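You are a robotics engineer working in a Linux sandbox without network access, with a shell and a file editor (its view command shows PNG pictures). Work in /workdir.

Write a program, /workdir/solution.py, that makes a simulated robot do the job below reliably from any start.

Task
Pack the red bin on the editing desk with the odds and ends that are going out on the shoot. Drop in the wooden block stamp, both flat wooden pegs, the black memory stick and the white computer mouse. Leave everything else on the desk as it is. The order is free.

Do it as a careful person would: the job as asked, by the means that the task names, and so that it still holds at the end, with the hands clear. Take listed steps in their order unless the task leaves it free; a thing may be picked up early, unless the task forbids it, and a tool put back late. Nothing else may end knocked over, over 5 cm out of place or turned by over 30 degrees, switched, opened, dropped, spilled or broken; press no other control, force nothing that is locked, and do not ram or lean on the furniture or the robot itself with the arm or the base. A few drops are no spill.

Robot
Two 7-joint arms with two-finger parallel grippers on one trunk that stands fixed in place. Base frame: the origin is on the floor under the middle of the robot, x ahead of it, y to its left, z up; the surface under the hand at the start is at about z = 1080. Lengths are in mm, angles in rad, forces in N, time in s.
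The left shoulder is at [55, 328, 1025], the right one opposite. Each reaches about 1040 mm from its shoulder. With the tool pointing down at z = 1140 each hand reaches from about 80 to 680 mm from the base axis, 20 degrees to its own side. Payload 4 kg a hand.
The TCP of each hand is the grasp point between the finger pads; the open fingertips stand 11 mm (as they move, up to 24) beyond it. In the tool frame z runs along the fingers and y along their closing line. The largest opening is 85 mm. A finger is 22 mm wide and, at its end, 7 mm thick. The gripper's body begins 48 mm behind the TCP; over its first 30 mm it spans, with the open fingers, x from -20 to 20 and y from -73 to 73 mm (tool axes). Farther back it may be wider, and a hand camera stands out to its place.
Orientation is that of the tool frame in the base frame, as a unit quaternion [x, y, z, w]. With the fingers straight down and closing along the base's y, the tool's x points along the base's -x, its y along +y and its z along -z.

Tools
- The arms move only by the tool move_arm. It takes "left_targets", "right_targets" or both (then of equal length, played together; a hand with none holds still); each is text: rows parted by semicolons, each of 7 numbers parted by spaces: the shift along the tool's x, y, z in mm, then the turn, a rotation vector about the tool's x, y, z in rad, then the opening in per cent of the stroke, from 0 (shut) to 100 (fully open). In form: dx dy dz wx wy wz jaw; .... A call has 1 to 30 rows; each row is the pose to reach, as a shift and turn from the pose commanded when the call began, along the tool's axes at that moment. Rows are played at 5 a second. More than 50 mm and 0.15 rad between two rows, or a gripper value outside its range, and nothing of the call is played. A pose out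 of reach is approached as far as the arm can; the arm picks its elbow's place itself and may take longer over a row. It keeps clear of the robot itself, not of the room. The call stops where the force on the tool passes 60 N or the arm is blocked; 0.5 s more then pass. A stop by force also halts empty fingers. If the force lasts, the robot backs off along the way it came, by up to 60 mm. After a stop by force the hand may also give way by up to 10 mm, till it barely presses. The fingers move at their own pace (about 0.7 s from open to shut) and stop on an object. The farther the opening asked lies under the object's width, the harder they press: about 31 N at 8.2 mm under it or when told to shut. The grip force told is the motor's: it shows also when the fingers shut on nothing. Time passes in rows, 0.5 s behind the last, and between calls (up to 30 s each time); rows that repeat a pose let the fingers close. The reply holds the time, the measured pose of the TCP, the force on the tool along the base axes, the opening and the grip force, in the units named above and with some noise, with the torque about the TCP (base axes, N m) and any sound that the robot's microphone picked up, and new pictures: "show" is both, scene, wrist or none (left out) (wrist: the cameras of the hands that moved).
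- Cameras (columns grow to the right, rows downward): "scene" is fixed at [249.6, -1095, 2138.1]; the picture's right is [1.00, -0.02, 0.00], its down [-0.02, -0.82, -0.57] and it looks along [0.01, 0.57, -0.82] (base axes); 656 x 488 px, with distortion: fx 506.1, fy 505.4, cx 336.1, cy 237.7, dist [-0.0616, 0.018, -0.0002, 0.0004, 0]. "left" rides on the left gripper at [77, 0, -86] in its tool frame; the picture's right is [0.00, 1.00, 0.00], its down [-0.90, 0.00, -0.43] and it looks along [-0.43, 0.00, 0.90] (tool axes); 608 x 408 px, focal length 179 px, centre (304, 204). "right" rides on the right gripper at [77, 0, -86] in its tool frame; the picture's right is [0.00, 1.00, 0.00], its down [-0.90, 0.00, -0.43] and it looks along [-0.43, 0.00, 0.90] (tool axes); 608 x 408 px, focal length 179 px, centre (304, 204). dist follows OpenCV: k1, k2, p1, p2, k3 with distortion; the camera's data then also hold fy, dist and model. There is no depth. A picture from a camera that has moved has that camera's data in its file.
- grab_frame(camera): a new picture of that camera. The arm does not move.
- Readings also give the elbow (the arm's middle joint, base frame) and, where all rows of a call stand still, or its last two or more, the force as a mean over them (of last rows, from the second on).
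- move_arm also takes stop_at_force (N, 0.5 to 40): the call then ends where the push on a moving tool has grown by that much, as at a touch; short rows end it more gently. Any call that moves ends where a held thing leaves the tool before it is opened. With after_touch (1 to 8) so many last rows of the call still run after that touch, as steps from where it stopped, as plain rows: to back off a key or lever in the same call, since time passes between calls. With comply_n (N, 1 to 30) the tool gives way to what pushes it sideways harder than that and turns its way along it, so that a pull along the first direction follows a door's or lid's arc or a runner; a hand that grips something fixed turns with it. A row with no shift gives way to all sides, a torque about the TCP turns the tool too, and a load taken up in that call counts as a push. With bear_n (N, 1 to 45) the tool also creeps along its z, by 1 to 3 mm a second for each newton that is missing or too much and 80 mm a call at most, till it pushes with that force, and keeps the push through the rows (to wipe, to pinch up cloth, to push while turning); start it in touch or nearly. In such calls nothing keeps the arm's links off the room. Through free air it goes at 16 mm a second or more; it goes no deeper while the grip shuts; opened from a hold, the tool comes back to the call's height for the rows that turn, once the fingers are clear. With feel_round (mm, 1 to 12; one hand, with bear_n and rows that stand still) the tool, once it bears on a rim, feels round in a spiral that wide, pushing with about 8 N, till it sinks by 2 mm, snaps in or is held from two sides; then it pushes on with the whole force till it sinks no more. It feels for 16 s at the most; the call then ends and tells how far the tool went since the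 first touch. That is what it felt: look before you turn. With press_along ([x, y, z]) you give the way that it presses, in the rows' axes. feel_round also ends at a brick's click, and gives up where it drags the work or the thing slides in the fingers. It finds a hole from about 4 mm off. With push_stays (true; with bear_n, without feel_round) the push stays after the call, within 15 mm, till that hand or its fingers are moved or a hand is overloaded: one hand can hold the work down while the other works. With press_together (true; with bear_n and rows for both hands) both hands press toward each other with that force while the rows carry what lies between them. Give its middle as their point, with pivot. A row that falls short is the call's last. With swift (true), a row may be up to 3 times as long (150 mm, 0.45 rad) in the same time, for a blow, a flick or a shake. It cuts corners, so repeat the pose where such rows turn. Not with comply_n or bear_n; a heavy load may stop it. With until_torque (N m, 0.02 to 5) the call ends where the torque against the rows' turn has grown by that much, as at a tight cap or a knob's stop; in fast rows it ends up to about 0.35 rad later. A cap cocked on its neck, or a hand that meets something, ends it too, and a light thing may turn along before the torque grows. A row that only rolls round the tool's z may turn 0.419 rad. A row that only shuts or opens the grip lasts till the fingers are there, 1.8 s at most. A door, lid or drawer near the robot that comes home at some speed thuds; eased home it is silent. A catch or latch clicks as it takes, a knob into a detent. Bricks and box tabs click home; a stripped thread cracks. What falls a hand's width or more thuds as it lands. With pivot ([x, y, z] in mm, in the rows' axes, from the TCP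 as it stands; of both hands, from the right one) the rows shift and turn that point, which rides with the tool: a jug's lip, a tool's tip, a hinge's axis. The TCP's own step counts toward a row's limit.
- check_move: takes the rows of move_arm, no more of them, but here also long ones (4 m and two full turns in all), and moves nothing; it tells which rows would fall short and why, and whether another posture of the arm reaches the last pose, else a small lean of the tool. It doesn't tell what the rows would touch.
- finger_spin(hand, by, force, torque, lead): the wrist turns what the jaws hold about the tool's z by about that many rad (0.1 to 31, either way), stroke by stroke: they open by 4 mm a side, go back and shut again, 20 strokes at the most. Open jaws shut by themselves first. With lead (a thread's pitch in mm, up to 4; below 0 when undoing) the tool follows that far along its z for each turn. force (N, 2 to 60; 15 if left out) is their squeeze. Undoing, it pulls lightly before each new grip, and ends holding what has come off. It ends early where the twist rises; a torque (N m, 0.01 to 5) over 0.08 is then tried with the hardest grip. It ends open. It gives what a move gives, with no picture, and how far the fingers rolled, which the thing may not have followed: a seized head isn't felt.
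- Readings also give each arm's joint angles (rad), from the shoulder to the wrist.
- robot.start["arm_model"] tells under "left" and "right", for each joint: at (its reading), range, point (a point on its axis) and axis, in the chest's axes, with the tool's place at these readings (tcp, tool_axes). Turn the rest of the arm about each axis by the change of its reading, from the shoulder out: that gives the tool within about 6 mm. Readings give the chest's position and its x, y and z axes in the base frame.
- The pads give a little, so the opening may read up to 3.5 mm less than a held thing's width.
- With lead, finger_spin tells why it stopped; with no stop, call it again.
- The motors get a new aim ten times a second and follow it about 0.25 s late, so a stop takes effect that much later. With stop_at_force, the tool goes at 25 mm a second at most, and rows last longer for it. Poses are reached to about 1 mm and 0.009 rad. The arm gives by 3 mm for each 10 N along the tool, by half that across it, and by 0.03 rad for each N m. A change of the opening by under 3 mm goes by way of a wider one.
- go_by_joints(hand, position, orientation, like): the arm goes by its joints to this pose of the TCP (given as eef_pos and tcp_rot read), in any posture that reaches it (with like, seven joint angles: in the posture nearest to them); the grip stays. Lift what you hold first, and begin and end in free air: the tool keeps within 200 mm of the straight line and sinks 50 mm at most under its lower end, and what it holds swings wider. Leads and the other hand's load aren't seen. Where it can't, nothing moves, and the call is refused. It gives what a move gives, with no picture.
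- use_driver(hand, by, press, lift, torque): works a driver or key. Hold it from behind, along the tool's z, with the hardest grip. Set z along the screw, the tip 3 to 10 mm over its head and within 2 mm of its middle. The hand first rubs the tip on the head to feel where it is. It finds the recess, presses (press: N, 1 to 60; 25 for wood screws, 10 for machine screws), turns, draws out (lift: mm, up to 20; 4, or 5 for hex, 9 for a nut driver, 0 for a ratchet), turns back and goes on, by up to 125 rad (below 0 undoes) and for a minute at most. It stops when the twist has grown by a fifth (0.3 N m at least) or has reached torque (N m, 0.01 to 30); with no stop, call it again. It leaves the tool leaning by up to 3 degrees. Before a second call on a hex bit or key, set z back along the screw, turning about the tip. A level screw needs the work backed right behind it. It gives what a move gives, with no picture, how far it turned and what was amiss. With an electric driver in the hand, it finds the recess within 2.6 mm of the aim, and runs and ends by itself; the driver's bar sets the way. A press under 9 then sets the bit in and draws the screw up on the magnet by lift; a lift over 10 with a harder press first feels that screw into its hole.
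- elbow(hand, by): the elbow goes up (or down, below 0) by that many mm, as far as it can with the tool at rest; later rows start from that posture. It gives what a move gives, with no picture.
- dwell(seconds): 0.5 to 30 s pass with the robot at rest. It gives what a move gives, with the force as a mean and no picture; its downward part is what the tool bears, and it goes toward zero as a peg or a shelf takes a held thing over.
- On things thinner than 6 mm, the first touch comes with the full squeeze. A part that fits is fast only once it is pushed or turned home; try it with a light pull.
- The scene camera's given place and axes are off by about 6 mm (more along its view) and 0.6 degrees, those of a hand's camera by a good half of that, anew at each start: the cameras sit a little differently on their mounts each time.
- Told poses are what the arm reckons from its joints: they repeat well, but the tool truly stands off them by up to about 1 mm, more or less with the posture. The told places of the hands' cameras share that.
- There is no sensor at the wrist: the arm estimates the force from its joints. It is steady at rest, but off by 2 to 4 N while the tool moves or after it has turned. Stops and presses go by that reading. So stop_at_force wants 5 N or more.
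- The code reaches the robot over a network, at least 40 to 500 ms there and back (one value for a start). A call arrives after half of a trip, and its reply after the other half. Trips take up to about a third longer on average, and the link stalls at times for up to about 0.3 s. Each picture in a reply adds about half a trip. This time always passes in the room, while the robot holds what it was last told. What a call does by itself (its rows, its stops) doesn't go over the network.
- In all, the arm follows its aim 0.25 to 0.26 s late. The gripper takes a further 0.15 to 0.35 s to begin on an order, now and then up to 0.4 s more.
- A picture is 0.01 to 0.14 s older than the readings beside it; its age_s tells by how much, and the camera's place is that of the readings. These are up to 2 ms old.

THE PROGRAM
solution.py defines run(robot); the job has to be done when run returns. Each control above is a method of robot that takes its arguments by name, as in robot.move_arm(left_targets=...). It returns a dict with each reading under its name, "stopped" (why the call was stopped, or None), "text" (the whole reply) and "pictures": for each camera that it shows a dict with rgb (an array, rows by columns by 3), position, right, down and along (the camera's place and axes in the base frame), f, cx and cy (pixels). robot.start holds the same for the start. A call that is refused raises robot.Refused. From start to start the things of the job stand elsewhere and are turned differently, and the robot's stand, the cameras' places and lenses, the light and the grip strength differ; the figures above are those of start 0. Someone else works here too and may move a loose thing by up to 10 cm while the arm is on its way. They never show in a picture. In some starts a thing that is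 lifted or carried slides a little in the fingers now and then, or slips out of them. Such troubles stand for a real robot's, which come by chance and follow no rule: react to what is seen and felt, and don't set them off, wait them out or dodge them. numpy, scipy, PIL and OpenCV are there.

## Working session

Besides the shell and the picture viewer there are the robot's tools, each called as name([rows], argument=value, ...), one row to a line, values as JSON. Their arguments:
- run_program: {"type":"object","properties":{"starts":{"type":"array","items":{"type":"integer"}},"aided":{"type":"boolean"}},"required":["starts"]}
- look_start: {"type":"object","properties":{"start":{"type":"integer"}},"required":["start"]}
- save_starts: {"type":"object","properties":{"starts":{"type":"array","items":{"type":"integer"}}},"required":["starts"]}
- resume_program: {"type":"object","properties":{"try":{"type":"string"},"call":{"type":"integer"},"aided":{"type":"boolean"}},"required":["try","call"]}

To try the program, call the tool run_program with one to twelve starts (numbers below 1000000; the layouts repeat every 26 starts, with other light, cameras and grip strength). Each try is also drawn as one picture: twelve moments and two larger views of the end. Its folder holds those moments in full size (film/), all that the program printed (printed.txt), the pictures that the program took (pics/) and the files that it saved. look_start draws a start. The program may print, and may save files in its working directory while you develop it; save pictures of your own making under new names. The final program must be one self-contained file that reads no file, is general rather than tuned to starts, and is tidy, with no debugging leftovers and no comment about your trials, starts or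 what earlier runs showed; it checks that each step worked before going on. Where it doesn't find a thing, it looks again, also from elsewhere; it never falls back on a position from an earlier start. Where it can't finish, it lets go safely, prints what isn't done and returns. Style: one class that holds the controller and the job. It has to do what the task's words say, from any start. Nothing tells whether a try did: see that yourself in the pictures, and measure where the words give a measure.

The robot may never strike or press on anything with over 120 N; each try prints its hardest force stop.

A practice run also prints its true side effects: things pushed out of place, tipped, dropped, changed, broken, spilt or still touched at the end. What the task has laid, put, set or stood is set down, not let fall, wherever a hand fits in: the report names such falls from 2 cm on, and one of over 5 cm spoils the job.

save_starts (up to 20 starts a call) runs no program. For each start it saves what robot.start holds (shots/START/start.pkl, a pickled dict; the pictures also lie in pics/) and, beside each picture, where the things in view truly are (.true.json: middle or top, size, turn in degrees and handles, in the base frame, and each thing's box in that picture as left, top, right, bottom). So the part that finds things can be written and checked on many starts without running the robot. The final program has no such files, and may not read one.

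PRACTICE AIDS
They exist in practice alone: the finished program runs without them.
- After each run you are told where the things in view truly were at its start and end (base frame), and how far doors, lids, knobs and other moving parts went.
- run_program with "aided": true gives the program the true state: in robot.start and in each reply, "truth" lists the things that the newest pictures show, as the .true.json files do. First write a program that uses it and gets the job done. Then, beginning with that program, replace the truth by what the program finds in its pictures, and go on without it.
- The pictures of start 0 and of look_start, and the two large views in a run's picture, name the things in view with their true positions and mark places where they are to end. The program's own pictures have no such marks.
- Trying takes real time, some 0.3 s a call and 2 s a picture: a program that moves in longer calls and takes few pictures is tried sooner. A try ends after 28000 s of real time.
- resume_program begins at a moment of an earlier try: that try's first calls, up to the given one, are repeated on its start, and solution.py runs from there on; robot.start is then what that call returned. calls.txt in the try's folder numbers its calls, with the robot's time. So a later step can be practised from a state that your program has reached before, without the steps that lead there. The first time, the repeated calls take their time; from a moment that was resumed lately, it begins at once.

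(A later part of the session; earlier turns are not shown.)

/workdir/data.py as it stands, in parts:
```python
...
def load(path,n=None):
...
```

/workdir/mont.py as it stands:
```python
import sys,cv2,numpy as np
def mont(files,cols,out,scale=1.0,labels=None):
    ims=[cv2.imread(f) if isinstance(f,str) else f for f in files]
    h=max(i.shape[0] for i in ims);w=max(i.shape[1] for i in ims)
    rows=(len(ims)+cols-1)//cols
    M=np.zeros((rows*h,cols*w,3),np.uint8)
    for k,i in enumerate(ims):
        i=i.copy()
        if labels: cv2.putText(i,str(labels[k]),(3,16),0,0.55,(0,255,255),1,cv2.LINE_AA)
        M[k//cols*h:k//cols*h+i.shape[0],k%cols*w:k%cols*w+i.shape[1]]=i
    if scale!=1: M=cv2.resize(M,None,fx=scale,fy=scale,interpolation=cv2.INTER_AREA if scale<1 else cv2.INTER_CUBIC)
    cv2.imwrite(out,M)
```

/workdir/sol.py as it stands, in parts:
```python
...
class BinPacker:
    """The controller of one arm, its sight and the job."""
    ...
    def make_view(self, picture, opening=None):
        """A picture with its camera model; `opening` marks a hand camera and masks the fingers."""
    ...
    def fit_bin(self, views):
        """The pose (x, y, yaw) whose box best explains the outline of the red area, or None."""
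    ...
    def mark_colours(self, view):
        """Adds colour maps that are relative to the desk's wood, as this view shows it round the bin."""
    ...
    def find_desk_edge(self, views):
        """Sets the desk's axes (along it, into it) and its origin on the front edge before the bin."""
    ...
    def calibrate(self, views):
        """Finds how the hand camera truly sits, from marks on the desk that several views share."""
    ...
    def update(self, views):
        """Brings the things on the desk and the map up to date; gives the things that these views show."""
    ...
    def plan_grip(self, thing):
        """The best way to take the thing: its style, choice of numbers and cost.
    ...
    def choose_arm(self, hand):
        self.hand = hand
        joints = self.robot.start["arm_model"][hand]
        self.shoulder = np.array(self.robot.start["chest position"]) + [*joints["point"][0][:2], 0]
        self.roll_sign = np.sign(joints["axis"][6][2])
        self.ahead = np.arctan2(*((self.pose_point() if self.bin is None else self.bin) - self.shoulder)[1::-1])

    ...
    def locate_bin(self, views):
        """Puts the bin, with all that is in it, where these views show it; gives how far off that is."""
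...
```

run_program(starts=[2009,2010,2011,2012,2013,2014,2015,2016,2017,2018,2019,2020], aided=false)

```text
start 2009: the simulator could not run this start; take another

start 2010: the program ran to its end; ended at 414 s after 125 calls; force stops 0; side effects: none; picture: runs/022_start2010/film.png
truly, at the start (base frame, mm): archive stamp middle [411.0, 729.0, 1119.0], turned -98.0 degrees; outgoing bin middle [530.0, 532.0, 1150.0], turned -128.0 degrees; wooden peg middle [107.0, 727.0, 1083.0], turned 54.0 degrees; wooden peg middle [577.0, 252.0, 1083.0], turned 60.0 degrees; memory stick middle [182.0, 776.0, 1084.0], turned 5.0 degrees; computer mouse middle [743.0, 182.0, 1096.0], turned -30.0 degrees; wooden peg jaw middle [104.0, 721.0, 1090.0], turned to -0.0 degrees (shut 0.0, open 10.0); earbud middle [247.0, 843.0, 1085.0], turned 23.0 degrees; keyboard page down key middle [23.0, 809.0, 1091.0], slid to -0.0 (shut 0.0, open 2.0); keyboard page up key middle [37.0, 824.0, 1091.0], slid to -0.0 (shut 0.0, open 2.0); keyboard right key middle [-21.0, 766.0, 1091.0], slid to -0.0 (shut 0.0, open 2.0); keyboard end key middle [8.0, 824.0, 1091.0], slid to -0.0 (shut 0.0, open 2.0); keyboard home key middle [23.0, 839.0, 1091.0], slid to -0.0 (shut 0.0, open 2.0); keyboard up key middle [-21.0, 795.0, 1091.0], slid to -0.0 (shut 0.0, open 2.0); keyboard down key middle [-35.0, 781.0, 1091.0], slid to -0.0 (shut 0.0, open 2.0); keyboard left key middle [-50.0, 795.0, 1091.0], slid to -0.0 (shut 0.0, open 2.0)
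truly, at the end (base frame, mm): archive stamp middle [633.0, 552.0, 1123.0], turned -88.0 degrees; outgoing bin middle [530.0, 532.0, 1150.0], turned -128.0 degrees; wooden peg middle [545.0, 441.0, 1087.0], turned 22.0 degrees; memory stick middle [516.0, 483.0, 1088.0], turned 0.0 degrees; computer mouse middle [517.0, 624.0, 1097.0], turned 100.0 degrees; wooden peg jaw middle [427.0, 511.0, 1093.0], turned to -0.0 degrees (shut 0.0, open 10.0); wooden peg jaw middle [539.0, 438.0, 1093.0], turned to -0.0 degrees (shut 0.0, open 10.0); cue sheet page middle [685.0, 734.0, 1272.0], its own corners [[552.0, 713.0, 1255.0], [678.0, 598.0, 1258.0], [820.0, 757.0, 1275.0], [694.0, 871.0, 1275.0]], 100% lying open; travel mug lid middle [457.0, 851.0, 1262.0], turned -45.0 degrees; travel mug middle [457.0, 851.0, 1165.0], turned -45.0 degrees; chair left armrest middle [501.0, 0.0, 889.0], turned to -0.0 degrees (shut -18.0, open 18.0); desk top middle [769.0, 490.0, 1056.0], slid to -0.3 (shut -140.0, open 60.0); chair right armrest middle [808.0, -491.0, 889.0], turned to -0.0 degrees (shut -18.0, open 18.0); chair seat middle [605.0, -278.0, 707.0], turned to 0.0 degrees (shut 0.0, open 360.0)
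truly, parts that move: wooden peg jaw turns from 0 (shut) to 10 (open) degrees: -0 at the start, -0 to -0 on the way, -0 at the end; keyboard page down key slides from 0 (shut) to 2 (open) mm: -0 at the start, -0 to -0 on the way, -0 at the end; keyboard page up key slides from 0 (shut) to 2 (open) mm: -0 at the start, -0 to -0 on the way, -0 at the end; keyboard right key slides from 0 (shut) to 2 (open) mm: -0 at the start, -0 to -0 on the way, -0 at the end; keyboard end key slides from 0 (shut) to 2 (open) mm: -0 at the start, -0 to -0 on the way, -0 at the end; keyboard home key slides from 0 (shut) to 2 (open) mm: -0 at the start, -0 to -0 on the way, -0 at the end; keyboard up key slides from 0 (shut) to 2 (open) mm: -0 at the start, -0 to -0 on the way, -0 at the end; keyboard down key slides from 0 (shut) to 2 (open) mm: -0 at the start, -0 to -0 on the way, -0 at the end
All five things are in the bin.

start 2011: the program ran to its end; ended at 433 s after 140 calls; force stops 0; side effects: none; picture: runs/022_start2011/film.png
truly, at the start (base frame, mm): archive stamp middle [734.0, -385.0, 1119.0], turned -64.0 degrees; outgoing bin middle [426.0, -486.0, 1150.0], turned 123.0 degrees; wooden peg middle [692.0, -136.0, 1083.0], turned 115.0 degrees; wooden peg middle [325.0, -746.0, 1083.0], turned -134.0 degrees; memory stick middle [581.0, -231.0, 1084.0], turned -88.0 degrees; computer mouse middle [147.0, -778.0, 1096.0], turned -120.0 degrees; wooden peg jaw middle [329.0, -741.0, 1090.0], turned to -0.0 degrees (shut 0.0, open 10.0); desk top middle [455.0, -804.0, 1057.0], slid to -0.0 (shut -140.0, open 60.0); travel mug middle [816.0, -492.0, 1165.0], turned -135.0 degrees; mixer channel six pan knob middle [467.0, 452.0,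 810.0], turned to -0.0 degrees (shut -135.0, open 135.0); mixer channel five pan knob middle [448.0, 472.0, 810.0], turned to -0.0 degrees (shut -135.0, open 135.0); mixer channel eight fader middle [448.0, 356.0, 782.0], slid to 30.0 (shut 0.0, open 60.0); cue sheet page middle [699.0, -720.0, 1272.0], its own corners [[677.0, -587.0, 1255.0], [563.0, -713.0, 1258.0], [722.0, -855.0, 1275.0], [835.0, -729.0, 1275.0]], 100% lying open; mixer channel seven fader middle [409.0, 355.0, 773.0], slid to -0.0 (shut 0.0, open 60.0); mixer channel seven bass knob middle [510.0, 456.0, 820.0], turned to -0.0 degrees (shut -135.0, open 135.0); mixer channel six fader middle [389.0, 374.0, 773.0], slid to -0.0 (shut 0.0, open 60.0)
truly, at the end (base frame, mm): archive stamp middle [412.0, -597.0, 1123.0], turned -129.0 degrees; outgoing bin middle [426.0, -486.0, 1150.0], turned 123.0 degrees; wooden peg middle [500.0, -444.0, 1087.0], turned -173.0 degrees; wooden peg middle [530.0, -499.0, 1087.0], turned -114.0 degrees; memory stick middle [424.0, -396.0, 1088.0], turned 157.0 degrees; computer mouse middle [346.0, -481.0, 1097.0], turned 0.0 degrees; wooden peg jaw middle [506.0, -443.0, 1093.0], turned to -0.0 degrees (shut 0.0, open 10.0); wooden peg jaw middle [533.0, -493.0, 1093.0], turned to -0.0 degrees (shut 0.0, open 10.0); mixer channel seven pan knob middle [486.0, 433.0, 810.0], turned to -0.0 degrees (shut -135.0, open 135.0); mixer channel six pan knob middle [467.0, 452.0, 810.0], turned to -0.0 degrees (shut -135.0, open 135.0); mixer channel eight pan knob middle [506.0, 413.0, 810.0], turned to -0.0 degrees (shut -135.0, open 135.0); mixer channel five pan knob middle [448.0, 472.0, 810.0], turned to -0.0 degrees (shut -135.0, open 135.0); mixer channel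 eight fader middle [448.0, 356.0, 782.0], slid to 30.0 (shut 0.0, open 60.0); mixer channel nine pan knob middle [525.0, 394.0, 810.0], turned to -0.0 degrees (shut -135.0, open 135.0); mixer channel seven fader middle [409.0, 355.0, 773.0], slid to -0.0 (shut 0.0, open 60.0); mixer channel seven bass knob middle [510.0, 456.0, 820.0], turned to -0.0 degrees (shut -135.0, open 135.0)
truly, parts that move: wooden peg jaw turns from 0 (shut) to 10 (open) degrees: -0 at the start, -0 to -0 on the way, -0 at the end; desk top slides from -140 (shut) to 60 (open) mm: -0 at the start, -0.3 to -0 on the way, -0.3 at the end; mixer channel six pan knob turns from -135 (shut) to 135 (open) degrees: -0 at the start, -0 to -0 on the way, -0 at the end; mixer channel five pan knob turns from -135 (shut) to 135 (open) degrees: -0 at the start, -0 to -0 on the way, -0 at the end; mixer channel eight fader slides from 0 (shut) to 60 (open) mm: 30 at the start, 30 to 30 on the way, 30 at the end; mixer channel seven fader slides from 0 (shut) to 60 (open) mm: -0 at the start, -0 to -0 on the way, -0 at the end; mixer channel seven bass knob turns from -135 (shut) to 135 (open) degrees: -0 at the start, -0 to -0 on the way, -0 at the end; mixer channel six fader slides from 0 (shut) to 60 (open) mm: -0 at the start, -0 to -0 on the way, -0 at the end
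All five things are in the bin.

start 2012: the program ran to its end; ended at 417 s after 124 calls; force stops 0; side effects: none; picture: runs/022_start2012/film.png
truly, at the start (base frame, mm): archive stamp middle [684.0, -322.0, 1119.0], turned -72.0 degrees; outgoing bin middle [437.0, -544.0, 1150.0], turned -41.0 degrees; wooden peg middle [664.0, -151.0, 1083.0], turned 39.0 degrees; wooden peg middle [369.0, -781.0, 1083.0], turned -116.0 degrees; memory stick middle [632.0, -396.0, 1084.0], turned -44.0 degrees; computer mouse middle [147.0, -778.0, 1096.0], turned -120.0 degrees; mouse mat middle [133.0, -843.0, 1081.0], turned -143.0 degrees; wooden peg jaw middle [372.0, -775.0, 1090.0], turned to -0.0 degrees (shut 0.0, open 10.0); desk top middle [455.0, -804.0, 1057.0], slid to -0.0 (shut -140.0, open 60.0); chair left armrest middle [-35.0, -536.0, 889.0], turned to -0.0 degrees (shut -18.0, open 18.0); mixer channel seven pan knob middle [486.0, 433.0, 810.0], turned to -0.0 degrees (shut -135.0, open 135.0); mixer channel eight pan knob middle [506.0, 413.0, 810.0], turned to -0.0 degrees (shut -135.0, open 135.0); mixer channel five pan knob middle [448.0, 472.0, 810.0], turned to -0.0 degrees (shut -135.0, open 135.0); mixer channel eight fader middle [448.0, 356.0, 782.0], slid to 30.0 (shut 0.0, open 60.0); memory stick middle [452.0, -874.0, 1084.0], turned -125.0 degrees; mixer channel seven fader middle [409.0, 355.0, 773.0], slid to -0.0 (shut 0.0, open 60.0)
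truly, at the end (base frame, mm): archive stamp middle [526.0, -682.0, 1123.0], turned -126.0 degrees; outgoing bin middle [486.0, -573.0, 1150.0], turned -42.0 degrees; wooden peg middle [600.0, -557.0, 1087.0], turned 0.0 degrees; wooden peg middle [479.0, -480.0, 1087.0], turned -11.0 degrees; memory stick middle [533.0, -599.0, 1088.0], turned -47.0 degrees; computer mouse middle [408.0, -570.0, 1097.0], turned -48.0 degrees; wooden peg jaw middle [472.0, -479.0, 1093.0], turned to -0.0 degrees (shut 0.0, open 10.0); wooden peg jaw middle [593.0, -557.0, 1093.0], turned to -0.0 degrees (shut 0.0, open 10.0); mixer channel seven pan knob middle [486.0, 433.0, 810.0], turned to -0.0 degrees (shut -135.0, open 135.0); mixer channel six pan knob middle [467.0, 452.0, 810.0], turned to -0.0 degrees (shut -135.0, open 135.0); mixer channel eight pan knob middle [506.0, 413.0, 810.0], turned to -0.0 degrees (shut -135.0, open 135.0); mixer channel five pan knob middle [448.0, 472.0, 810.0], turned to -0.0 degrees (shut -135.0, open 135.0); mixer channel eight fader middle [448.0, 356.0, 782.0], slid to 30.0 (shut 0.0, open 60.0); mixer channel nine pan knob middle [525.0, 394.0, 810.0], turned to -0.0 degrees (shut -135.0, open 135.0); mixer channel seven fader middle [409.0, 355.0, 773.0], slid to -0.0 (shut 0.0, open 60.0); mixer channel seven bass knob middle [510.0, 456.0, 820.0], turned to -0.0 degrees (shut -135.0, open 135.0)
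truly, parts that move: wooden peg jaw turns from 0 (shut) to 10 (open) degrees: -0 at the start, -0 to -0 on the way, -0 at the end; desk top slides from -140 (shut) to 60 (open) mm: -0 at the start, -0.4 to -0 on the way, -0.4 at the end; chair left armrest turns from -18 (shut) to 18 (open) degrees: -0 at the start, -0 to -0 on the way, -0 at the end; mixer channel seven pan knob turns from -135 (shut) to 135 (open) degrees: -0 at the start, -0 to -0 on the way, -0 at the end; mixer channel eight pan knob turns from -135 (shut) to 135 (open) degrees: -0 at the start, -0 to -0 on the way, -0 at the end; mixer channel five pan knob turns from -135 (shut) to 135 (open) degrees: -0 at the start, -0 to -0 on the way, -0 at the end; mixer channel eight fader slides from 0 (shut) to 60 (open) mm: 30 at the start, 30 to 30 on the way, 30 at the end; mixer channel seven fader slides from 0 (shut) to 60 (open) mm: -0 at the start, -0 to -0 on the way, -0 at the end
All five things are in the bin.

start 2013: the program ran to its end; ended at 612 s after 166 calls; force stops 0; side effects: post bin was pushed out of place; picture: runs/022_start2013/film.png
truly, at the start (base frame, mm): archive stamp middle [333.0, 565.0, 1119.0], turned 95.0 degrees; outgoing bin middle [468.0, 368.0, 1150.0], turned 138.0 degrees; wooden peg middle [341.0, 653.0, 1083.0], turned 143.0 degrees; memory stick middle [107.0, 660.0, 1084.0], turned -66.0 degrees; computer mouse middle [743.0, 111.0, 1096.0], turned -30.0 degrees; earbud middle [247.0, 772.0, 1085.0], turned 23.0 degrees; keyboard page up key middle [37.0, 753.0, 1091.0], slid to -0.0 (shut 0.0, open 2.0); wooden peg jaw middle [346.0, 649.0, 1090.0], turned to -0.0 degrees (shut 0.0, open 10.0); water bottle middle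 [58.0, 837.0, 1181.0], turned -45.0 degrees; keyboard delete key middle [-17.0, 807.0, 1091.0], slid to -0.0 (shut 0.0, open 2.0); earphone cord middle [231.0, 898.0, 1082.0]; keyboard equals key middle [-33.0, 823.0, 1091.0], slid to -0.0 (shut 0.0, open 2.0); travel mug middle [457.0, 780.0, 1165.0], turned -45.0 degrees; keyboard comma key middle [-117.0, 820.0, 1091.0], slid to -0.0 (shut 0.0, open 2.0); editing keyboard middle [-103.0, 845.0, 1085.0], turned -45.0 degrees; travel mug lid middle [457.0, 780.0, 1262.0], turned -45.0 degrees
truly, at the end (base frame, mm): archive stamp middle [404.0, 325.0, 1122.0], turned -50.0 degrees; outgoing bin middle [505.0, 321.0, 1149.0], turned 143.0 degrees; wooden peg middle [504.0, 230.0, 1086.0], turned -131.0 degrees; memory stick middle [470.0, 414.0, 1088.0], turned 174.0 degrees; computer mouse middle [594.0, 327.0, 1096.0], turned 19.0 degrees; wooden peg jaw middle [509.0, 235.0, 1093.0], turned to -0.0 degrees (shut 0.0, open 10.0); wooden peg jaw middle [614.0, 208.0, 1089.0], turned to -0.0 degrees (shut 0.0, open 10.0); chair left armrest middle [501.0, -70.0, 889.0], turned to -0.0 degrees (shut -18.0, open 18.0); chair seat middle [605.0, -349.0, 707.0], turned to 0.0 degrees (shut 0.0, open 360.0); cue sheet page middle [685.0, 663.0, 1272.0], its own corners [[552.0, 642.0, 1254.0], [678.0, 528.0, 1257.0], [820.0, 686.0, 1275.0], [694.0, 800.0, 1275.0]], 100% lying open
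truly, parts that move: keyboard page up key slides from 0 (shut) to 2 (open) mm: -0 at the start, -0 to -0 on the way, -0 at the end; wooden peg jaw turns from 0 (shut) to 10 (open) degrees: -0 at the start, -0 to -0 on the way, -0 at the end; keyboard delete key slides from 0 (shut) to 2 (open) mm: -0 at the start, -0 to -0 on the way, -0 at the end; keyboard equals key slides from 0 (shut) to 2 (open) mm: -0 at the start, -0 to -0 on the way, -0 at the end; keyboard comma key slides from 0 (shut) to 2 (open) mm: -0 at the start, -0 to -0 on the way, -0 at the end; chair left armrest turns from -18 (shut) to 18 (open) degrees: -0 at the start, -0 to -0 on the way, -0 at the end; chair seat turns from 0 (shut) to 360 (open) degrees: 0 at the start, 0 to 0 on the way, 0 at the end; edit monitor power key slides from 0 (shut) to 2 (open) mm: -0 at the start, -0 to -0 on the way, -0 at the end
Not in the bin: peg.

start 2014: the program ran to its end; ended at 428 s after 141 calls; force stops 0; side effects: none; picture: runs/022_start2014/film.png
truly, at the start (base frame, mm): archive stamp middle [761.0, -406.0, 1119.0], turned 89.0 degrees; outgoing bin middle [454.0, -567.0, 1150.0], turned -44.0 degrees; wooden peg middle [692.0, -103.0, 1083.0], turned 11.0 degrees; wooden peg middle [232.0, -660.0, 1083.0], turned -16.0 degrees; memory stick middle [686.0, -245.0, 1084.0], turned 59.0 degrees; computer mouse middle [147.0, -778.0, 1096.0], turned -120.0 degrees; mixer channel six pan knob middle [467.0, 452.0, 810.0], turned to -0.0 degrees (shut -135.0, open 135.0); mixer channel eight pan knob middle [506.0, 413.0, 810.0], turned to -0.0 degrees (shut -135.0, open 135.0); mixer channel five pan knob middle [448.0, 472.0, 810.0], turned to -0.0 degrees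 (shut -135.0, open 135.0); mixer channel eight fader middle [448.0, 356.0, 782.0], slid to 30.0 (shut 0.0, open 60.0); mixer channel seven mute key middle [468.0, 414.0, 793.0], slid to -0.0 (shut 0.0, open 2.0); wooden peg jaw middle [225.0, -659.0, 1090.0], turned to -0.0 degrees (shut 0.0, open 10.0); mixer channel nine pan knob middle [525.0, 394.0, 810.0], turned to -0.0 degrees (shut -135.0, open 135.0); mixer channel seven fader middle [409.0, 355.0, 773.0], slid to -0.0 (shut 0.0, open 60.0); mixer channel six fader middle [389.0, 374.0, 773.0], slid to -0.0 (shut 0.0, open 60.0); mixer channel eight mute key middle [487.0, 395.0, 793.0], slid to -0.0 (shut 0.0, open 2.0)
truly, at the end (base frame, mm): archive stamp middle [543.0, -595.0, 1123.0], turned 87.0 degrees; outgoing bin middle [507.0, -499.0, 1150.0], turned -42.0 degrees; wooden peg middle [628.0, -489.0, 1086.0], turned 1.0 degrees; memory stick middle [479.0, -593.0, 1088.0], turned -80.0 degrees; computer mouse middle [499.0, -415.0, 1097.0], turned -8.0 degrees; wooden peg jaw middle [401.0, -496.0, 1093.0], turned to -0.0 degrees (shut 0.0, open 10.0); wooden peg jaw middle [621.0, -489.0, 1093.0], turned to -0.0 degrees (shut 0.0, open 10.0); mixer channel seven pan knob middle [486.0, 433.0, 810.0], turned to -0.0 degrees (shut -135.0, open 135.0); mixer channel six pan knob middle [467.0, 452.0, 810.0], turned to -0.0 degrees (shut -135.0, open 135.0); mixer channel eight pan knob middle [506.0, 413.0, 810.0], turned to -0.0 degrees (shut -135.0, open 135.0); mixer channel five pan knob middle [448.0, 472.0, 810.0], turned to -0.0 degrees (shut -135.0, open 135.0); mixer channel eight fader middle [448.0, 356.0, 782.0], slid to 30.0 (shut 0.0, open 60.0); mixer channel nine pan knob middle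 [525.0, 394.0, 810.0], turned to -0.0 degrees (shut -135.0, open 135.0); mixer channel seven fader middle [409.0, 355.0, 773.0], slid to -0.0 (shut 0.0, open 60.0); mixer channel seven bass knob middle [510.0, 456.0, 820.0], turned to -0.0 degrees (shut -135.0, open 135.0); mixer channel six fader middle [389.0, 374.0, 773.0], slid to -0.0 (shut 0.0, open 60.0)
truly, parts that move: mixer channel six pan knob turns from -135 (shut) to 135 (open) degrees: -0 at the start, -0 to -0 on the way, -0 at the end; mixer channel eight pan knob turns from -135 (shut) to 135 (open) degrees: -0 at the start, -0 to -0 on the way, -0 at the end; mixer channel five pan knob turns from -135 (shut) to 135 (open) degrees: -0 at the start, -0 to -0 on the way, -0 at the end; mixer channel eight fader slides from 0 (shut) to 60 (open) mm: 30 at the start, 30 to 30 on the way, 30 at the end; mixer channel seven mute key slides from 0 (shut) to 2 (open) mm: -0 at the start, -0 to -0 on the way, -0 at the end; wooden peg jaw turns from 0 (shut) to 10 (open) degrees: -0 at the start, -0 to -0 on the way, -0 at the end; mixer channel nine pan knob turns from -135 (shut) to 135 (open) degrees: -0 at the start, -0 to -0 on the way, -0 at the end; mixer channel seven fader slides from 0 (shut) to 60 (open) mm: -0 at the start, -0 to -0 on the way, -0 at the end
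All five things are in the bin.

start 2015: the program ran to its end; ended at 431 s after 134 calls; force stops 0; side effects: none; picture: runs/022_start2015/film.png
truly, at the start (base frame, mm): archive stamp middle [160.0, 711.0, 1119.0], turned -68.0 degrees; outgoing bin middle [437.0, 406.0, 1150.0], turned 138.0 degrees; wooden peg middle [222.0, 495.0, 1083.0], turned 38.0 degrees; wooden peg middle [547.0, 106.0, 1083.0], turned -39.0 degrees; memory stick middle [280.0, 774.0, 1084.0], turned 94.0 degrees; computer mouse middle [708.0, 147.0, 1096.0], turned -30.0 degrees; wooden peg jaw middle [542.0, 110.0, 1090.0], turned to -0.0 degrees (shut 0.0, open 10.0); mouse mat middle [772.0, 133.0, 1081.0], turned -53.0 degrees; desk top middle [734.0, 455.0, 1057.0], slid to -0.0 (shut -140.0, open 60.0); memory stick middle [804.0, 452.0, 1084.0], turned -35.0 degrees; memory stick middle [870.0, 411.0, 1084.0], turned -55.0 degrees; chair left armrest middle [465.0, -35.0, 889.0], turned to -0.0 degrees (shut -18.0, open 18.0); mobile phone middle [904.0, -34.0, 1084.0], turned -49.0 degrees; charging lead wide plug middle [913.0, 407.0, 1084.0], turned 168.0 degrees; chair right armrest middle [772.0, -526.0, 889.0], turned to -0.0 degrees (shut -18.0, open 18.0); phone stand middle [788.0, 578.0, 1140.0], turned -65.0 degrees
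truly, at the end (base frame, mm): archive stamp middle [344.0, 392.0, 1123.0], turned -136.0 degrees; outgoing bin middle [437.0, 406.0, 1150.0], turned 138.0 degrees; wooden peg middle [510.0, 396.0, 1087.0], turned 13.0 degrees; memory stick middle [443.0, 329.0, 1088.0], turned 13.0 degrees; computer mouse middle [485.0, 453.0, 1097.0], turned 24.0 degrees; wooden peg jaw middle [435.0, 506.0, 1093.0], turned to -0.0 degrees (shut 0.0, open 10.0); wooden peg jaw middle [503.0, 395.0, 1093.0], turned to -0.0 degrees (shut 0.0, open 10.0); chair left armrest middle [465.0, -35.0, 889.0], turned to -0.0 degrees (shut -18.0, open 18.0); chair right armrest middle [772.0, -526.0, 889.0], turned to -0.0 degrees (shut -18.0, open 18.0); cue sheet page middle [650.0, 699.0, 1272.0], its own corners [[516.0, 677.0, 1254.0], [642.0, 563.0, 1257.0], [785.0, 722.0, 1275.0], [658.0, 835.0, 1275.0]], 100% lying open; chair seat middle [569.0, -313.0, 707.0], turned to 0.0 degrees (shut 0.0, open 360.0); travel mug lid middle [422.0, 816.0, 1262.0], turned -45.0 degrees
truly, parts that move: wooden peg jaw turns from 0 (shut) to 10 (open) degrees: -0 at the start, -0 to -0 on the way, -0 at the end; desk top slides from -140 (shut) to 60 (open) mm: -0 at the start, -0.3 to -0 on the way, -0.3 at the end; chair left armrest turns from -18 (shut) to 18 (open) degrees: -0 at the start, -0 to -0 on the way, -0 at the end; chair right armrest turns from -18 (shut) to 18 (open) degrees: -0 at the start, -0 to -0 on the way, -0 at the end; chair seat turns from 0 (shut) to 360 (open) degrees: 0 at the start, 0 to 0 on the way, 0 at the end; wooden peg jaw turns from 0 (shut) to 10 (open) degrees: -0 at the start, -0 to -0 on the way, -0 at the end; wooden peg jaw turns from 0 (shut) to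 10 (open) degrees: -0 at the start, -0 to -0 on the way, -0 at the end; keyboard page up key slides from 0 (shut) to 2 (open) mm: -0 at the start, -0 to -0 on the way, -0 at the end
All five things are in the bin.

start 2016: the program did not end by itself; ended at 48 s after 25 calls; force stops 0; side effects: none; picture: runs/022_start2016/film.png
truly, at the start (base frame, mm): archive stamp middle [660.0, -153.0, 1119.0], turned 138.0 degrees; outgoing bin middle [382.0, -495.0, 1150.0], turned -135.0 degrees; wooden peg middle [609.0, -161.0, 1083.0], turned 140.0 degrees; wooden peg middle [248.0, -675.0, 1083.0], turned -13.0 degrees; memory stick middle [716.0, -384.0, 1084.0], turned -37.0 degrees; computer mouse middle [111.0, -743.0, 1096.0], turned -120.0 degrees; wooden peg jaw middle [614.0, -165.0, 1090.0], turned to -0.0 degrees (shut 0.0, open 10.0); earbud middle [772.0, -247.0, 1085.0], turned -67.0 degrees; keyboard right key middle [695.0, 21.0, 1091.0], slid to -0.0 (shut 0.0, open 2.0); keyboard page down key middle [739.0, -23.0, 1091.0], slid to -0.0 (shut 0.0, open 2.0); keyboard page up key middle [753.0, -37.0, 1091.0], slid to -0.0 (shut 0.0, open 2.0); keyboard up key middle [724.0, 21.0, 1091.0], slid to -0.0 (shut 0.0, open 2.0); keyboard down key middle [710.0, 35.0, 1091.0], slid to -0.0 (shut 0.0, open 2.0); keyboard end key middle [753.0, -8.0, 1091.0], slid to -0.0 (shut 0.0, open 2.0); keyboard home key middle [768.0, -23.0, 1091.0], slid to -0.0 (shut 0.0, open 2.0); mixer channel eight pan knob middle [471.0, 449.0, 810.0], turned to -0.0 degrees (shut -135.0, open 135.0)
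truly, at the end (base frame, mm): archive stamp middle [660.0, -153.0, 1119.0], turned 138.0 degrees; outgoing bin middle [382.0, -495.0, 1150.0], turned -135.0 degrees; wooden peg middle [609.0, -161.0, 1083.0], turned 140.0 degrees; wooden peg middle [248.0, -675.0, 1083.0], turned -13.0 degrees; memory stick middle [716.0, -384.0, 1084.0], turned -37.0 degrees; computer mouse middle [111.0, -743.0, 1096.0], turned -120.0 degrees; wooden peg jaw middle [614.0, -165.0, 1090.0], turned to -0.0 degrees (shut 0.0, open 10.0); mixer channel eight pan knob middle [471.0, 449.0, 810.0], turned to -0.0 degrees (shut -135.0, open 135.0); mixer channel nine pan knob middle [490.0, 429.0, 810.0], turned to -0.0 degrees (shut -135.0, open 135.0); mixer channel eight fader middle [413.0, 391.0, 782.0], slid to 30.0 (shut 0.0, open 60.0); mixer channel seven pan knob middle [451.0, 468.0, 810.0], turned to -0.0 degrees (shut -135.0, open 135.0); mixer channel ten fader middle [452.0, 352.0, 782.0], slid to 30.0 (shut 0.0, open 60.0); mixer channel six pan knob middle [432.0, 487.0, 810.0], turned to -0.0 degrees (shut -135.0, open 135.0); mixer channel eight bass knob middle [494.0, 472.0, 820.0], turned to -0.0 degrees (shut -135.0, open 135.0); mixer channel nine bass knob middle [513.0, 452.0, 820.0], turned to -0.0 degrees (shut -135.0, open 135.0); mixer channel nine fader middle [412.0, 351.0, 773.0], slid to -0.0 (shut 0.0, open 60.0)
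truly, parts that move: wooden peg jaw turns from 0 (shut) to 10 (open) degrees: -0 at the start, -0 to -0 on the way, -0 at the end; keyboard right key slides from 0 (shut) to 2 (open) mm: -0 at the start, -0 to -0 on the way, -0 at the end; keyboard page down key slides from 0 (shut) to 2 (open) mm: -0 at the start, -0 to -0 on the way, -0 at the end; keyboard page up key slides from 0 (shut) to 2 (open) mm: -0 at the start, -0 to -0 on the way, -0 at the end; keyboard up key slides from 0 (shut) to 2 (open) mm: -0 at the start, -0 to -0 on the way, -0 at the end; keyboard down key slides from 0 (shut) to 2 (open) mm: -0 at the start, -0 to -0 on the way, -0 at the end; keyboard end key slides from 0 (shut) to 2 (open) mm: -0 at the start, -0 to -0 on the way, -0 at the end; keyboard home key slides from 0 (shut) to 2 (open) mm: -0 at the start, -0 to -0 on the way, -0 at the end

start 2017: the program ran to its end; ended at 493 s after 141 calls; force stops 0; side effects: none; picture: runs/022_start2017/film.png
truly, at the start (base frame, mm): archive stamp middle [645.0, -338.0, 1119.0], turned -57.0 degrees; outgoing bin middle [368.0, -541.0, 1150.0], turned 45.0 degrees; wooden peg middle [549.0, -170.0, 1083.0], turned 60.0 degrees; wooden peg middle [282.0, -715.0, 1083.0], turned -32.0 degrees; memory stick middle [704.0, -132.0, 1084.0], turned -126.0 degrees; computer mouse middle [111.0, -743.0, 1096.0], turned -120.0 degrees; wooden peg jaw middle [545.0, -176.0, 1090.0], turned to -0.0 degrees (shut 0.0, open 10.0); earbud middle [772.0, -247.0, 1085.0], turned -67.0 degrees; travel mug middle [780.0, -457.0, 1165.0], turned -135.0 degrees; travel mug lid middle [780.0, -457.0, 1262.0], turned -135.0 degrees; mixer channel nine pan knob middle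 [490.0, 429.0, 810.0], turned to -0.0 degrees (shut -135.0, open 135.0); mixer channel eight fader middle [413.0, 391.0, 782.0], slid to 30.0 (shut 0.0, open 60.0); mixer channel seven pan knob middle [451.0, 468.0, 810.0], turned to -0.0 degrees (shut -135.0, open 135.0); mixer channel ten fader middle [452.0, 352.0, 782.0], slid to 30.0 (shut 0.0, open 60.0); mixer channel six pan knob middle [432.0, 487.0, 810.0], turned to -0.0 degrees (shut -135.0, open 135.0); mixer channel nine bass knob middle [513.0, 452.0, 820.0], turned to -0.0 degrees (shut -135.0, open 135.0)
truly, at the end (base frame, mm): archive stamp middle [399.0, -650.0, 1123.0], turned -120.0 degrees; outgoing bin middle [368.0, -541.0, 1150.0], turned 45.0 degrees; wooden peg middle [359.0, -449.0, 1087.0], turned -75.0 degrees; memory stick middle [452.0, -549.0, 1088.0], turned 82.0 degrees; computer mouse middle [286.0, -541.0, 1097.0], turned -2.0 degrees; wooden peg jaw middle [357.0, -443.0, 1093.0], turned to -0.0 degrees (shut 0.0, open 10.0); wooden peg jaw middle [425.0, -481.0, 1093.0], turned to -0.0 degrees (shut 0.0, open 10.0); mixer channel eight pan knob middle [471.0, 449.0, 810.0], turned to -0.0 degrees (shut -135.0, open 135.0); mixer channel nine pan knob middle [490.0, 429.0, 810.0], turned to -0.0 degrees (shut -135.0, open 135.0); mixer channel eight fader middle [413.0, 391.0, 782.0], slid to 30.0 (shut 0.0, open 60.0); mixer channel seven pan knob middle [451.0, 468.0, 810.0], turned to -0.0 degrees (shut -135.0, open 135.0); mixer channel ten pan knob middle [509.0, 410.0, 810.0], turned to -0.0 degrees (shut -135.0, open 135.0); mixer channel ten fader middle [452.0, 352.0, 782.0], slid to 30.0 (shut 0.0, open 60.0); mixer channel six pan knob middle [432.0, 487.0, 810.0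], turned to -0.0 degrees (shut -135.0, open 135.0); mixer channel eight bass knob middle [494.0, 472.0, 820.0], turned to -0.0 degrees (shut -135.0, open 135.0); mixer channel nine bass knob middle [513.0, 452.0, 820.0], turned to -0.0 degrees (shut -135.0, open 135.0)
truly, parts that move: wooden peg jaw turns from 0 (shut) to 10 (open) degrees: -0 at the start, -0 to -0 on the way, -0 at the end; mixer channel nine pan knob turns from -135 (shut) to 135 (open) degrees: -0 at the start, -0 to -0 on the way, -0 at the end; mixer channel eight fader slides from 0 (shut) to 60 (open) mm: 30 at the start, 30 to 30 on the way, 30 at the end; mixer channel seven pan knob turns from -135 (shut) to 135 (open) degrees: -0 at the start, -0 to -0 on the way, -0 at the end; mixer channel ten fader slides from 0 (shut) to 60 (open) mm: 30 at the start, 30 to 30 on the way, 30 at the end; mixer channel six pan knob turns from -135 (shut) to 135 (open) degrees: -0 at the start, -0 to -0 on the way, -0 at the end; mixer channel nine bass knob turns from -135 (shut) to 135 (open) degrees: -0 at the start, -0 to -0 on the way, -0 at the end; mixer channel nine fader slides from 0 (shut) to 60 (open) mm: -0 at the start, -0 to -0 on the way, -0 at the end
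All five things are in the bin.

start 2018: the simulator could not run this start; take another

start 2019: the program ran to its end; ended at 426 s after 128 calls; force stops 0; side effects: none; picture: runs/022_start2019/film.png
truly, at the start (base frame, mm): archive stamp middle [663.0, -348.0, 1119.0], turned 168.0 degrees; outgoing bin middle [447.0, -506.0, 1150.0], turned -124.0 degrees; wooden peg middle [629.0, -182.0, 1083.0], turned -175.0 degrees; wooden peg middle [320.0, -733.0, 1083.0], turned 3.0 degrees; memory stick middle [638.0, -101.0, 1084.0], turned 128.0 degrees; computer mouse middle [111.0, -743.0, 1096.0], turned -120.0 degrees; wooden peg jaw middle [313.0, -733.0, 1090.0], turned to -0.0 degrees (shut 0.0, open 10.0); mouse mat middle [97.0, -807.0, 1081.0], turned -143.0 degrees; desk top middle [420.0, -769.0, 1057.0], slid to -0.0 (shut -140.0, open 60.0); memory stick middle [417.0, -839.0, 1084.0], turned -125.0 degrees; memory stick middle [376.0, -905.0, 1084.0], turned -145.0 degrees; charging lead small plug middle [179.0, -1008.0, 1083.0], turned 159.0 degrees; mixer channel eight fader middle [413.0, 391.0, 782.0], slid to 30.0 (shut 0.0, open 60.0); mixer channel seven pan knob middle [451.0, 468.0, 810.0], turned to -0.0 degrees (shut -135.0, open 135.0); charging lead wide plug middle [371.0, -948.0, 1084.0], turned 78.0 degrees; mixer channel ten fader middle [452.0, 352.0, 782.0], slid to 30.0 (shut 0.0, open 60.0)
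truly, at the end (base frame, mm): archive stamp middle [460.0, -403.0, 1123.0], turned -164.0 degrees; outgoing bin middle [447.0, -506.0, 1150.0], turned -124.0 degrees; wooden peg middle [462.0, -600.0, 1087.0], turned 26.0 degrees; memory stick middle [529.0, -539.0, 1088.0], turned -174.0 degrees; computer mouse middle [370.0, -518.0, 1097.0], turned -64.0 degrees; wooden peg jaw middle [456.0, -603.0, 1093.0], turned to -0.0 degrees (shut 0.0, open 10.0); wooden peg jaw middle [548.0, -481.0, 1093.0], turned to -0.0 degrees (shut 0.0, open 10.0); mixer channel eight pan knob middle [471.0, 449.0, 810.0], turned to -0.0 degrees (shut -135.0, open 135.0); mixer channel nine pan knob middle [490.0, 429.0, 810.0], turned to -0.0 degrees (shut -135.0, open 135.0); mixer channel eight fader middle [413.0, 391.0, 782.0], slid to 30.0 (shut 0.0, open 60.0); mixer channel seven pan knob middle [451.0, 468.0, 810.0], turned to -0.0 degrees (shut -135.0, open 135.0); mixer channel ten pan knob middle [509.0, 410.0, 810.0], turned to -0.0 degrees (shut -135.0, open 135.0); mixer channel ten fader middle [452.0, 352.0, 782.0], slid to 30.0 (shut 0.0, open 60.0); mixer channel six pan knob middle [432.0, 487.0, 810.0], turned to -0.0 degrees (shut -135.0, open 135.0); mixer channel eight bass knob middle [494.0, 472.0, 820.0], turned to -0.0 degrees (shut -135.0, open 135.0); mixer channel nine fader middle [412.0, 351.0, 773.0], slid to -0.0 (shut 0.0, open 60.0)
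truly, parts that move: wooden peg jaw turns from 0 (shut) to 10 (open) degrees: -0 at the start, -0 to -0 on the way, -0 at the end; desk top slides from -140 (shut) to 60 (open) mm: -0 at the start, -0.4 to -0 on the way, -0.4 at the end; mixer channel eight fader slides from 0 (shut) to 60 (open) mm: 30 at the start, 30 to 30 on the way, 30 at the end; mixer channel seven pan knob turns from -135 (shut) to 135 (open) degrees: -0 at the start, -0 to -0 on the way, -0 at the end; mixer channel ten fader slides from 0 (shut) to 60 (open) mm: 30 at the start, 30 to 30 on the way, 30 at the end; mixer channel six pan knob turns from -135 (shut) to 135 (open) degrees: -0 at the start, -0 to -0 on the way, -0 at the end; mixer channel eight bass knob turns from -135 (shut) to 135 (open) degrees: -0 at the start, -0 to -0 on the way, -0 at the end; mixer channel nine fader slides from 0 (shut) to 60 (open) mm: -0 at the start, -0 to -0 on the way, -0 at the end
All five things are in the bin.

start 2020: the program ran to its end; ended at 421 s after 127 calls; force stops 0; side effects: none; picture: runs/022_start2020/film.png
truly, at the start (base frame, mm): archive stamp middle [607.0, -367.0, 1119.0], turned 102.0 degrees; outgoing bin middle [421.0, -501.0, 1150.0], turned 43.0 degrees; wooden peg middle [656.0, -62.0, 1083.0], turned 38.0 degrees; wooden peg middle [197.0, -624.0, 1083.0], turned -177.0 degrees; memory stick middle [668.0, -244.0, 1084.0], turned -127.0 degrees; computer mouse middle [111.0, -743.0, 1096.0], turned -120.0 degrees; wooden peg jaw middle [203.0, -623.0, 1090.0], turned to -0.0 degrees (shut 0.0, open 10.0); mouse mat middle [97.0, -807.0, 1081.0], turned -143.0 degrees; desk top middle [420.0, -769.0, 1057.0], slid to -0.0 (shut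 -140.0, open 60.0); memory stick middle [417.0, -839.0, 1084.0], turned -125.0 degrees; mixer channel twelve bass knob middle [572.0, 394.0, 820.0], turned to -0.0 degrees (shut -135.0, open 135.0); mixer channel eleven bass knob middle [552.0, 414.0, 820.0], turned to -0.0 degrees (shut -135.0, open 135.0); mixer channel twelve mid knob middle [595.0, 417.0, 830.0], turned to -0.0 degrees (shut -135.0, open 135.0); mixer channel eleven mid knob middle [575.0, 437.0, 830.0], turned to -0.0 degrees (shut -135.0, open 135.0); mixer channel twelve pan knob middle [548.0, 371.0, 810.0], turned to -0.0 degrees (shut -135.0, open 135.0); mixer channel eleven pan knob middle [529.0, 390.0, 810.0], turned to -0.0 degrees (shut -135.0, open 135.0)
truly, at the end (base frame, mm): archive stamp middle [464.0, -604.0, 1123.0], turned 50.0 degrees; outgoing bin middle [421.0, -501.0, 1150.0], turned 43.0 degrees; wooden peg middle [387.0, -573.0, 1087.0], turned -80.0 degrees; wooden peg middle [335.0, -500.0, 1087.0], turned 171.0 degrees; memory stick middle [519.0, -485.0, 1088.0], turned 173.0 degrees; computer mouse middle [415.0, -419.0, 1097.0], turned -27.0 degrees; wooden peg jaw middle [342.0, -501.0, 1093.0], turned to -0.0 degrees (shut 0.0, open 10.0); wooden peg jaw middle [385.0, -566.0, 1093.0], turned to -0.0 degrees (shut 0.0, open 10.0); mixer channel twelve bass knob middle [572.0, 394.0, 820.0], turned to -0.0 degrees (shut -135.0, open 135.0); mixer channel eleven bass knob middle [552.0, 414.0, 820.0], turned to -0.0 degrees (shut -135.0, open 135.0); mixer channel twelve mid knob middle [595.0, 417.0, 830.0], turned to -0.0 degrees (shut -135.0, open 135.0); mixer channel eleven mid knob middle [575.0, 437.0, 830.0], turned to -0.0 degrees (shut -135.0, open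 135.0); mixer channel twelve pan knob middle [548.0, 371.0, 810.0], turned to -0.0 degrees (shut -135.0, open 135.0); mixer channel eleven pan knob middle [529.0, 390.0, 810.0], turned to -0.0 degrees (shut -135.0, open 135.0); mixer channel ten bass knob middle [533.0, 433.0, 820.0], turned to -0.0 degrees (shut -135.0, open 135.0); mixer channel ten mid knob middle [556.0, 456.0, 830.0], turned to -0.0 degrees (shut -135.0, open 135.0)
truly, parts that move: wooden peg jaw turns from 0 (shut) to 10 (open) degrees: -0 at the start, -0 to -0 on the way, -0 at the end; desk top slides from -140 (shut) to 60 (open) mm: -0 at the start, -0.4 to -0 on the way, -0.4 at the end; mixer channel twelve bass knob turns from -135 (shut) to 135 (open) degrees: -0 at the start, -0 to -0 on the way, -0 at the end; mixer channel eleven bass knob turns from -135 (shut) to 135 (open) degrees: -0 at the start, -0 to -0 on the way, -0 at the end; mixer channel twelve mid knob turns from -135 (shut) to 135 (open) degrees: -0 at the start, -0 to -0 on the way, -0 at the end; mixer channel eleven mid knob turns from -135 (shut) to 135 (open) degrees: -0 at the start, -0 to -0 on the way, -0 at the end; mixer channel twelve pan knob turns from -135 (shut) to 135 (open) degrees: -0 at the start, -0 to -0 on the way, -0 at the end; mixer channel eleven pan knob turns from -135 (shut) to 135 (open) degrees: -0 at the start, -0 to -0 on the way, -0 at the end
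All five things are in the bin.
```

```bash
cd /workdir; ls runs/022_start2016 runs/022_start2016/pics; cat runs/022_start2016/printed.txt; cut -c1-200 runs/022_start2016/calls.txt | tail -8; echo; ls runs/022_start2013; cut -c1-170 runs/022_start2013/calls.txt | head -12; uptime; ls -la --time-style=full-iso runs/022_start20*/calls.txt
```

```text
runs/022_start2016:
calls.txt
film
film.png
pics
printed.txt
solution.py

runs/022_start2016/pics:
000_left.json
000_left.png
000_right.json
000_right.png
000_scene.json
000_scene.png
008_right.json
008_right.png
009_scene.json
009_scene.png
011_right.json
011_right.png
015_right.json
015_right.png
018_right.json
018_right.png
020_right.json
020_right.png
024_right.json
024_right.png
027_right.json
027_right.png
029_right.json
029_right.png
032_right.json
032_right.png
18 35.3 s go_by_joints
19 35.3 s grab_frame
20 39.6 s move_arm
21 39.7 s grab_frame
22 44.0 s move_arm
23 44.0 s grab_frame
24 48.4 s move_arm
25 48.4 s grab_frame

calls.txt
film
film.png
pics
printed.txt
solution.py
1 2.4 s go_by_joints
2 4.5 s go_by_joints
3 6.6 s go_by_joints
4 8.7 s go_by_joints
5 10.8 s go_by_joints
6 11.1 s grab_frame
7 12.0 s grab_frame
8 17.9 s move_arm
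9 20.4 s go_by_joints
10 20.8 s grab_frame
11 25.9 s move_arm
12 26.3 s grab_frame
 04:33:06 up  8:36,  0 users,  load average: 0.02, 2.39, 6.25
-rw-r--r-- 1 agent agent 2562 1970-01-01 00:00:00.000000000 +0000 runs/022_start2010/calls.txt
-rw-r--r-- 1 agent agent 2876 1970-01-01 00:00:00.000000000 +0000 runs/022_start2011/calls.txt
-rw-r--r-- 1 agent agent 2533 1970-01-01 00:00:00.000000000 +0000 runs/022_start2012/calls.txt
-rw-r--r-- 1 agent agent 3459 1970-01-01 00:00:00.000000000 +0000 runs/022_start2013/calls.txt
-rw-r--r-- 1 agent agent 2906 1970-01-01 00:00:00.000000000 +0000 runs/022_start2014/calls.txt
-rw-r--r-- 1 agent agent 2773 1970-01-01 00:00:00.000000000 +0000 runs/022_start2015/calls.txt
-rw-r--r-- 1 agent agent  511 1970-01-01 00:00:00.000000000 +0000 runs/022_start2016/calls.txt
-rw-r--r-- 1 agent agent 2910 1970-01-01 00:00:00.000000000 +0000 runs/022_start2017/calls.txt
-rw-r--r-- 1 agent agent 2619 1970-01-01 00:00:00.000000000 +0000 runs/022_start2019/calls.txt
-rw-r--r-- 1 agent agent 2599 1970-01-01 00:00:00.000000000 +0000 runs/022_start2020/calls.txt
```

View /workdir/runs/022_start2013/film.png

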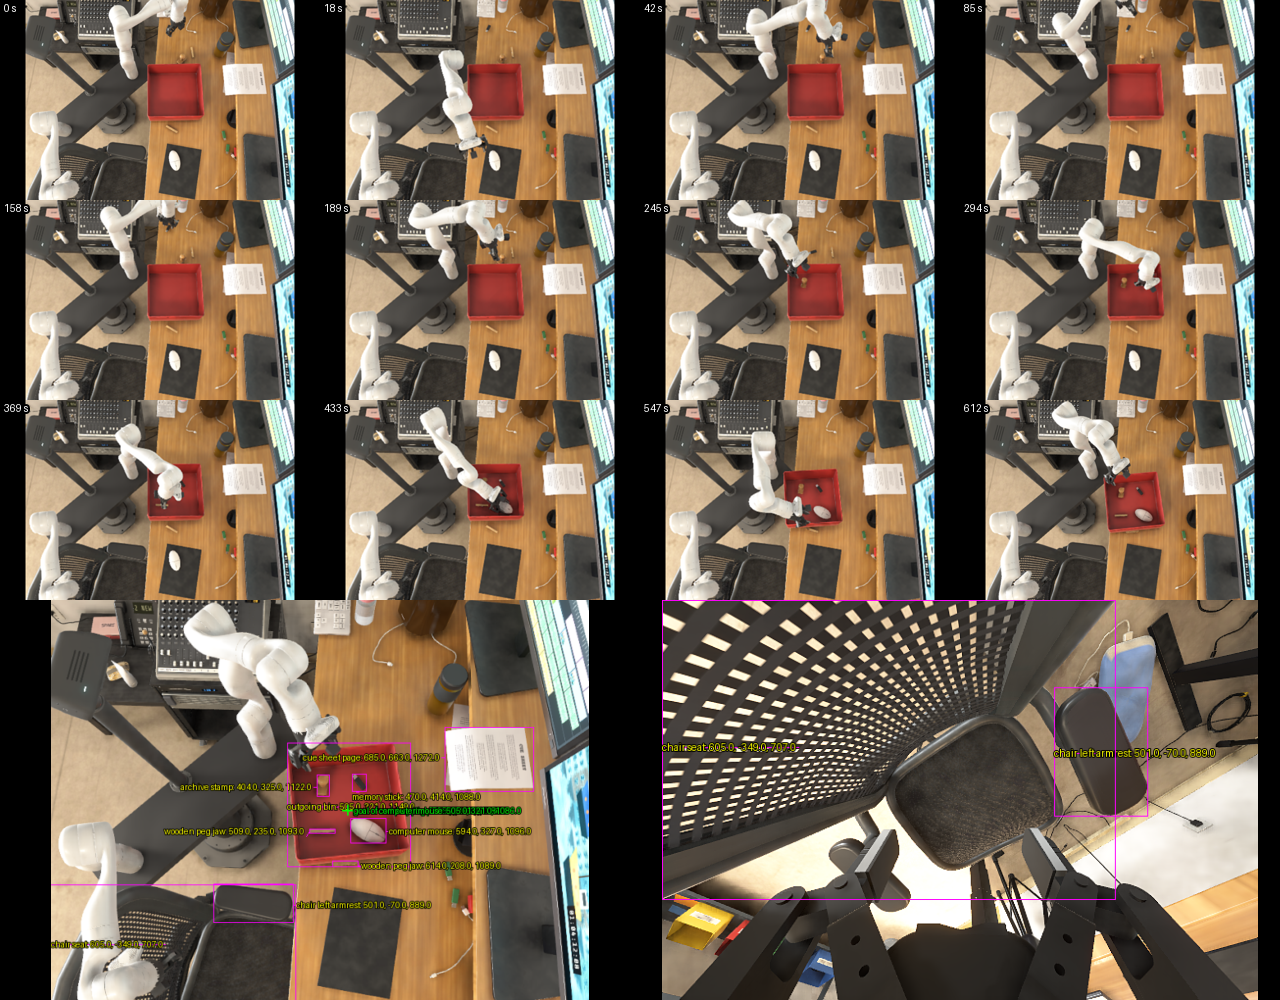

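```bash
cd /workdir && free -m; nproc; cat /sys/fs/cgroup/memory.max /sys/fs/cgroup/memory.peak /sys/fs/cgroup/memory.events 2>/dev/null; cat runs/022_start2016/pics/008_right.json | head -c 600; echo; cat > t_rep.py <<'E'
import sys,glob,json,time,resource,pickle,types,cv2,numpy as np,sol
from sol import *
d='runs/'+sys.argv[1]
st=pickle.load(open(sys.argv[2],'rb'))['start']
def pic(f):
    j=json.load(open(f[:-4]+'.json'));j['rgb']=cv2.imread(f)[...,::-1].copy();return j
P=BinPacker(types.SimpleNamespace(start=st))
P.bin=P.fit_bin([P.make_view(pic(d+'/pics/000_scene.png'))]);P.choose_arm('left' if P.bin[1]>0 else 'right')
F=sorted(glob.glob(d+'/pics/*.png'))[3:13]
def V(f):
    v=P.make_view(pic(f),None if 'scene' in f else 85.);P.mark_colours(v);return v
def T(n): print(n,round(time.process_time(),1),resource.getrusage(0).ru_maxrss//1024,'MB',flush=True)
T('start');W=[V(F[0])];P.locate_bin(W);P.find_desk_edge(W+[V(F[1])]);T('edge')
W+=[V(f) for f in F[2:]];T('views');W=P.calibrate(W);T('cal');P.locate_bin(W);T('bin');P.find_desk_edge(W);T('edge')
P.update(W);T('update');print([(t.kind.name,t.place.round(),round(t.score,2)) for t in P.things])
for t in P.things: P.plan_grip(t);T('grip')
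E
timeout 500 python t_rep.py 022_start2016 runs/021_start1010/log.pkl
```

```text
               total        used        free      shared  buff/cache   available
Mem:            3984         341        3639          13         225        3642
Swap:              0           0           0
2
{"position": [422.8, -501.7, 1454.3], "right": [-0.4299, -0.9029, 0.0012], "down": [-0.8998, 0.4285, 0.0811], "along": [-0.0738, 0.0338, -0.9967], "f": 178.9, "cx": 304.0, "cy": 204.0, "age_s": 0.098}
start 0.8 114 MB
edge 1.8 226 MB
views 2.3 417 MB
cal 3.7 445 MB
bin 5.2 461 MB
edge 5.9 461 MB
update 10.5 506 MB
[('stick', array([ 712., -380.]), np.float64(0.98)), ('mouse', array([ 112., -743.]), np.float64(0.98)), ('peg', array([ 248., -675.]), np.float64(0.97)), ('peg', array([ 610., -160.]), np.float64(0.96)), ('stamp', array([ 661., -153.]), np.float64(0.87))]
grip 10.9 506 MB
grip 11.0 506 MB
grip 11.4 506 MB
grip 11.7 506 MB
grip 11.8 506 MB
```

```bash
cd /workdir && python - <<'E'
from mont import mont
import json
n=[153,161,163,169,176,179,184,188,195]
for k in n:
    j=json.load(open(f'runs/022_start2013/pics/{k}_left.json'));print(k,j['position'],j['along'])
mont([f'runs/022_start2013/pics/{k}_left.png' for k in n],3,'v/q.png',0.75,n)
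E
```

```text
153 [403.0, 362.2, 1406.8] [-0.0986, -0.011, -0.995]
161 [402.6, 360.6, 1407.0] [-0.1034, -0.009, -0.9946]
163 [414.1, 336.4, 1407.5] [-0.0911, -0.0022, -0.9959]
169 [414.3, 334.6, 1406.4] [-0.095, 0.0046, -0.9955]
176 [418.2, 331.8, 1406.9] [-0.0939, 0.0031, -0.9956]
179 [603.8, 201.4, 1317.2] [0.0877, 0.3223, -0.9425]
184 [635.9, 222.9, 1309.2] [-0.0841, 0.0514, -0.9952]
188 [416.1, 335.1, 1406.8] [-0.0962, -0.0067, -0.9954]
195 [423.1, 341.9, 1407.4] [-0.0988, -0.0022, -0.9951]
```

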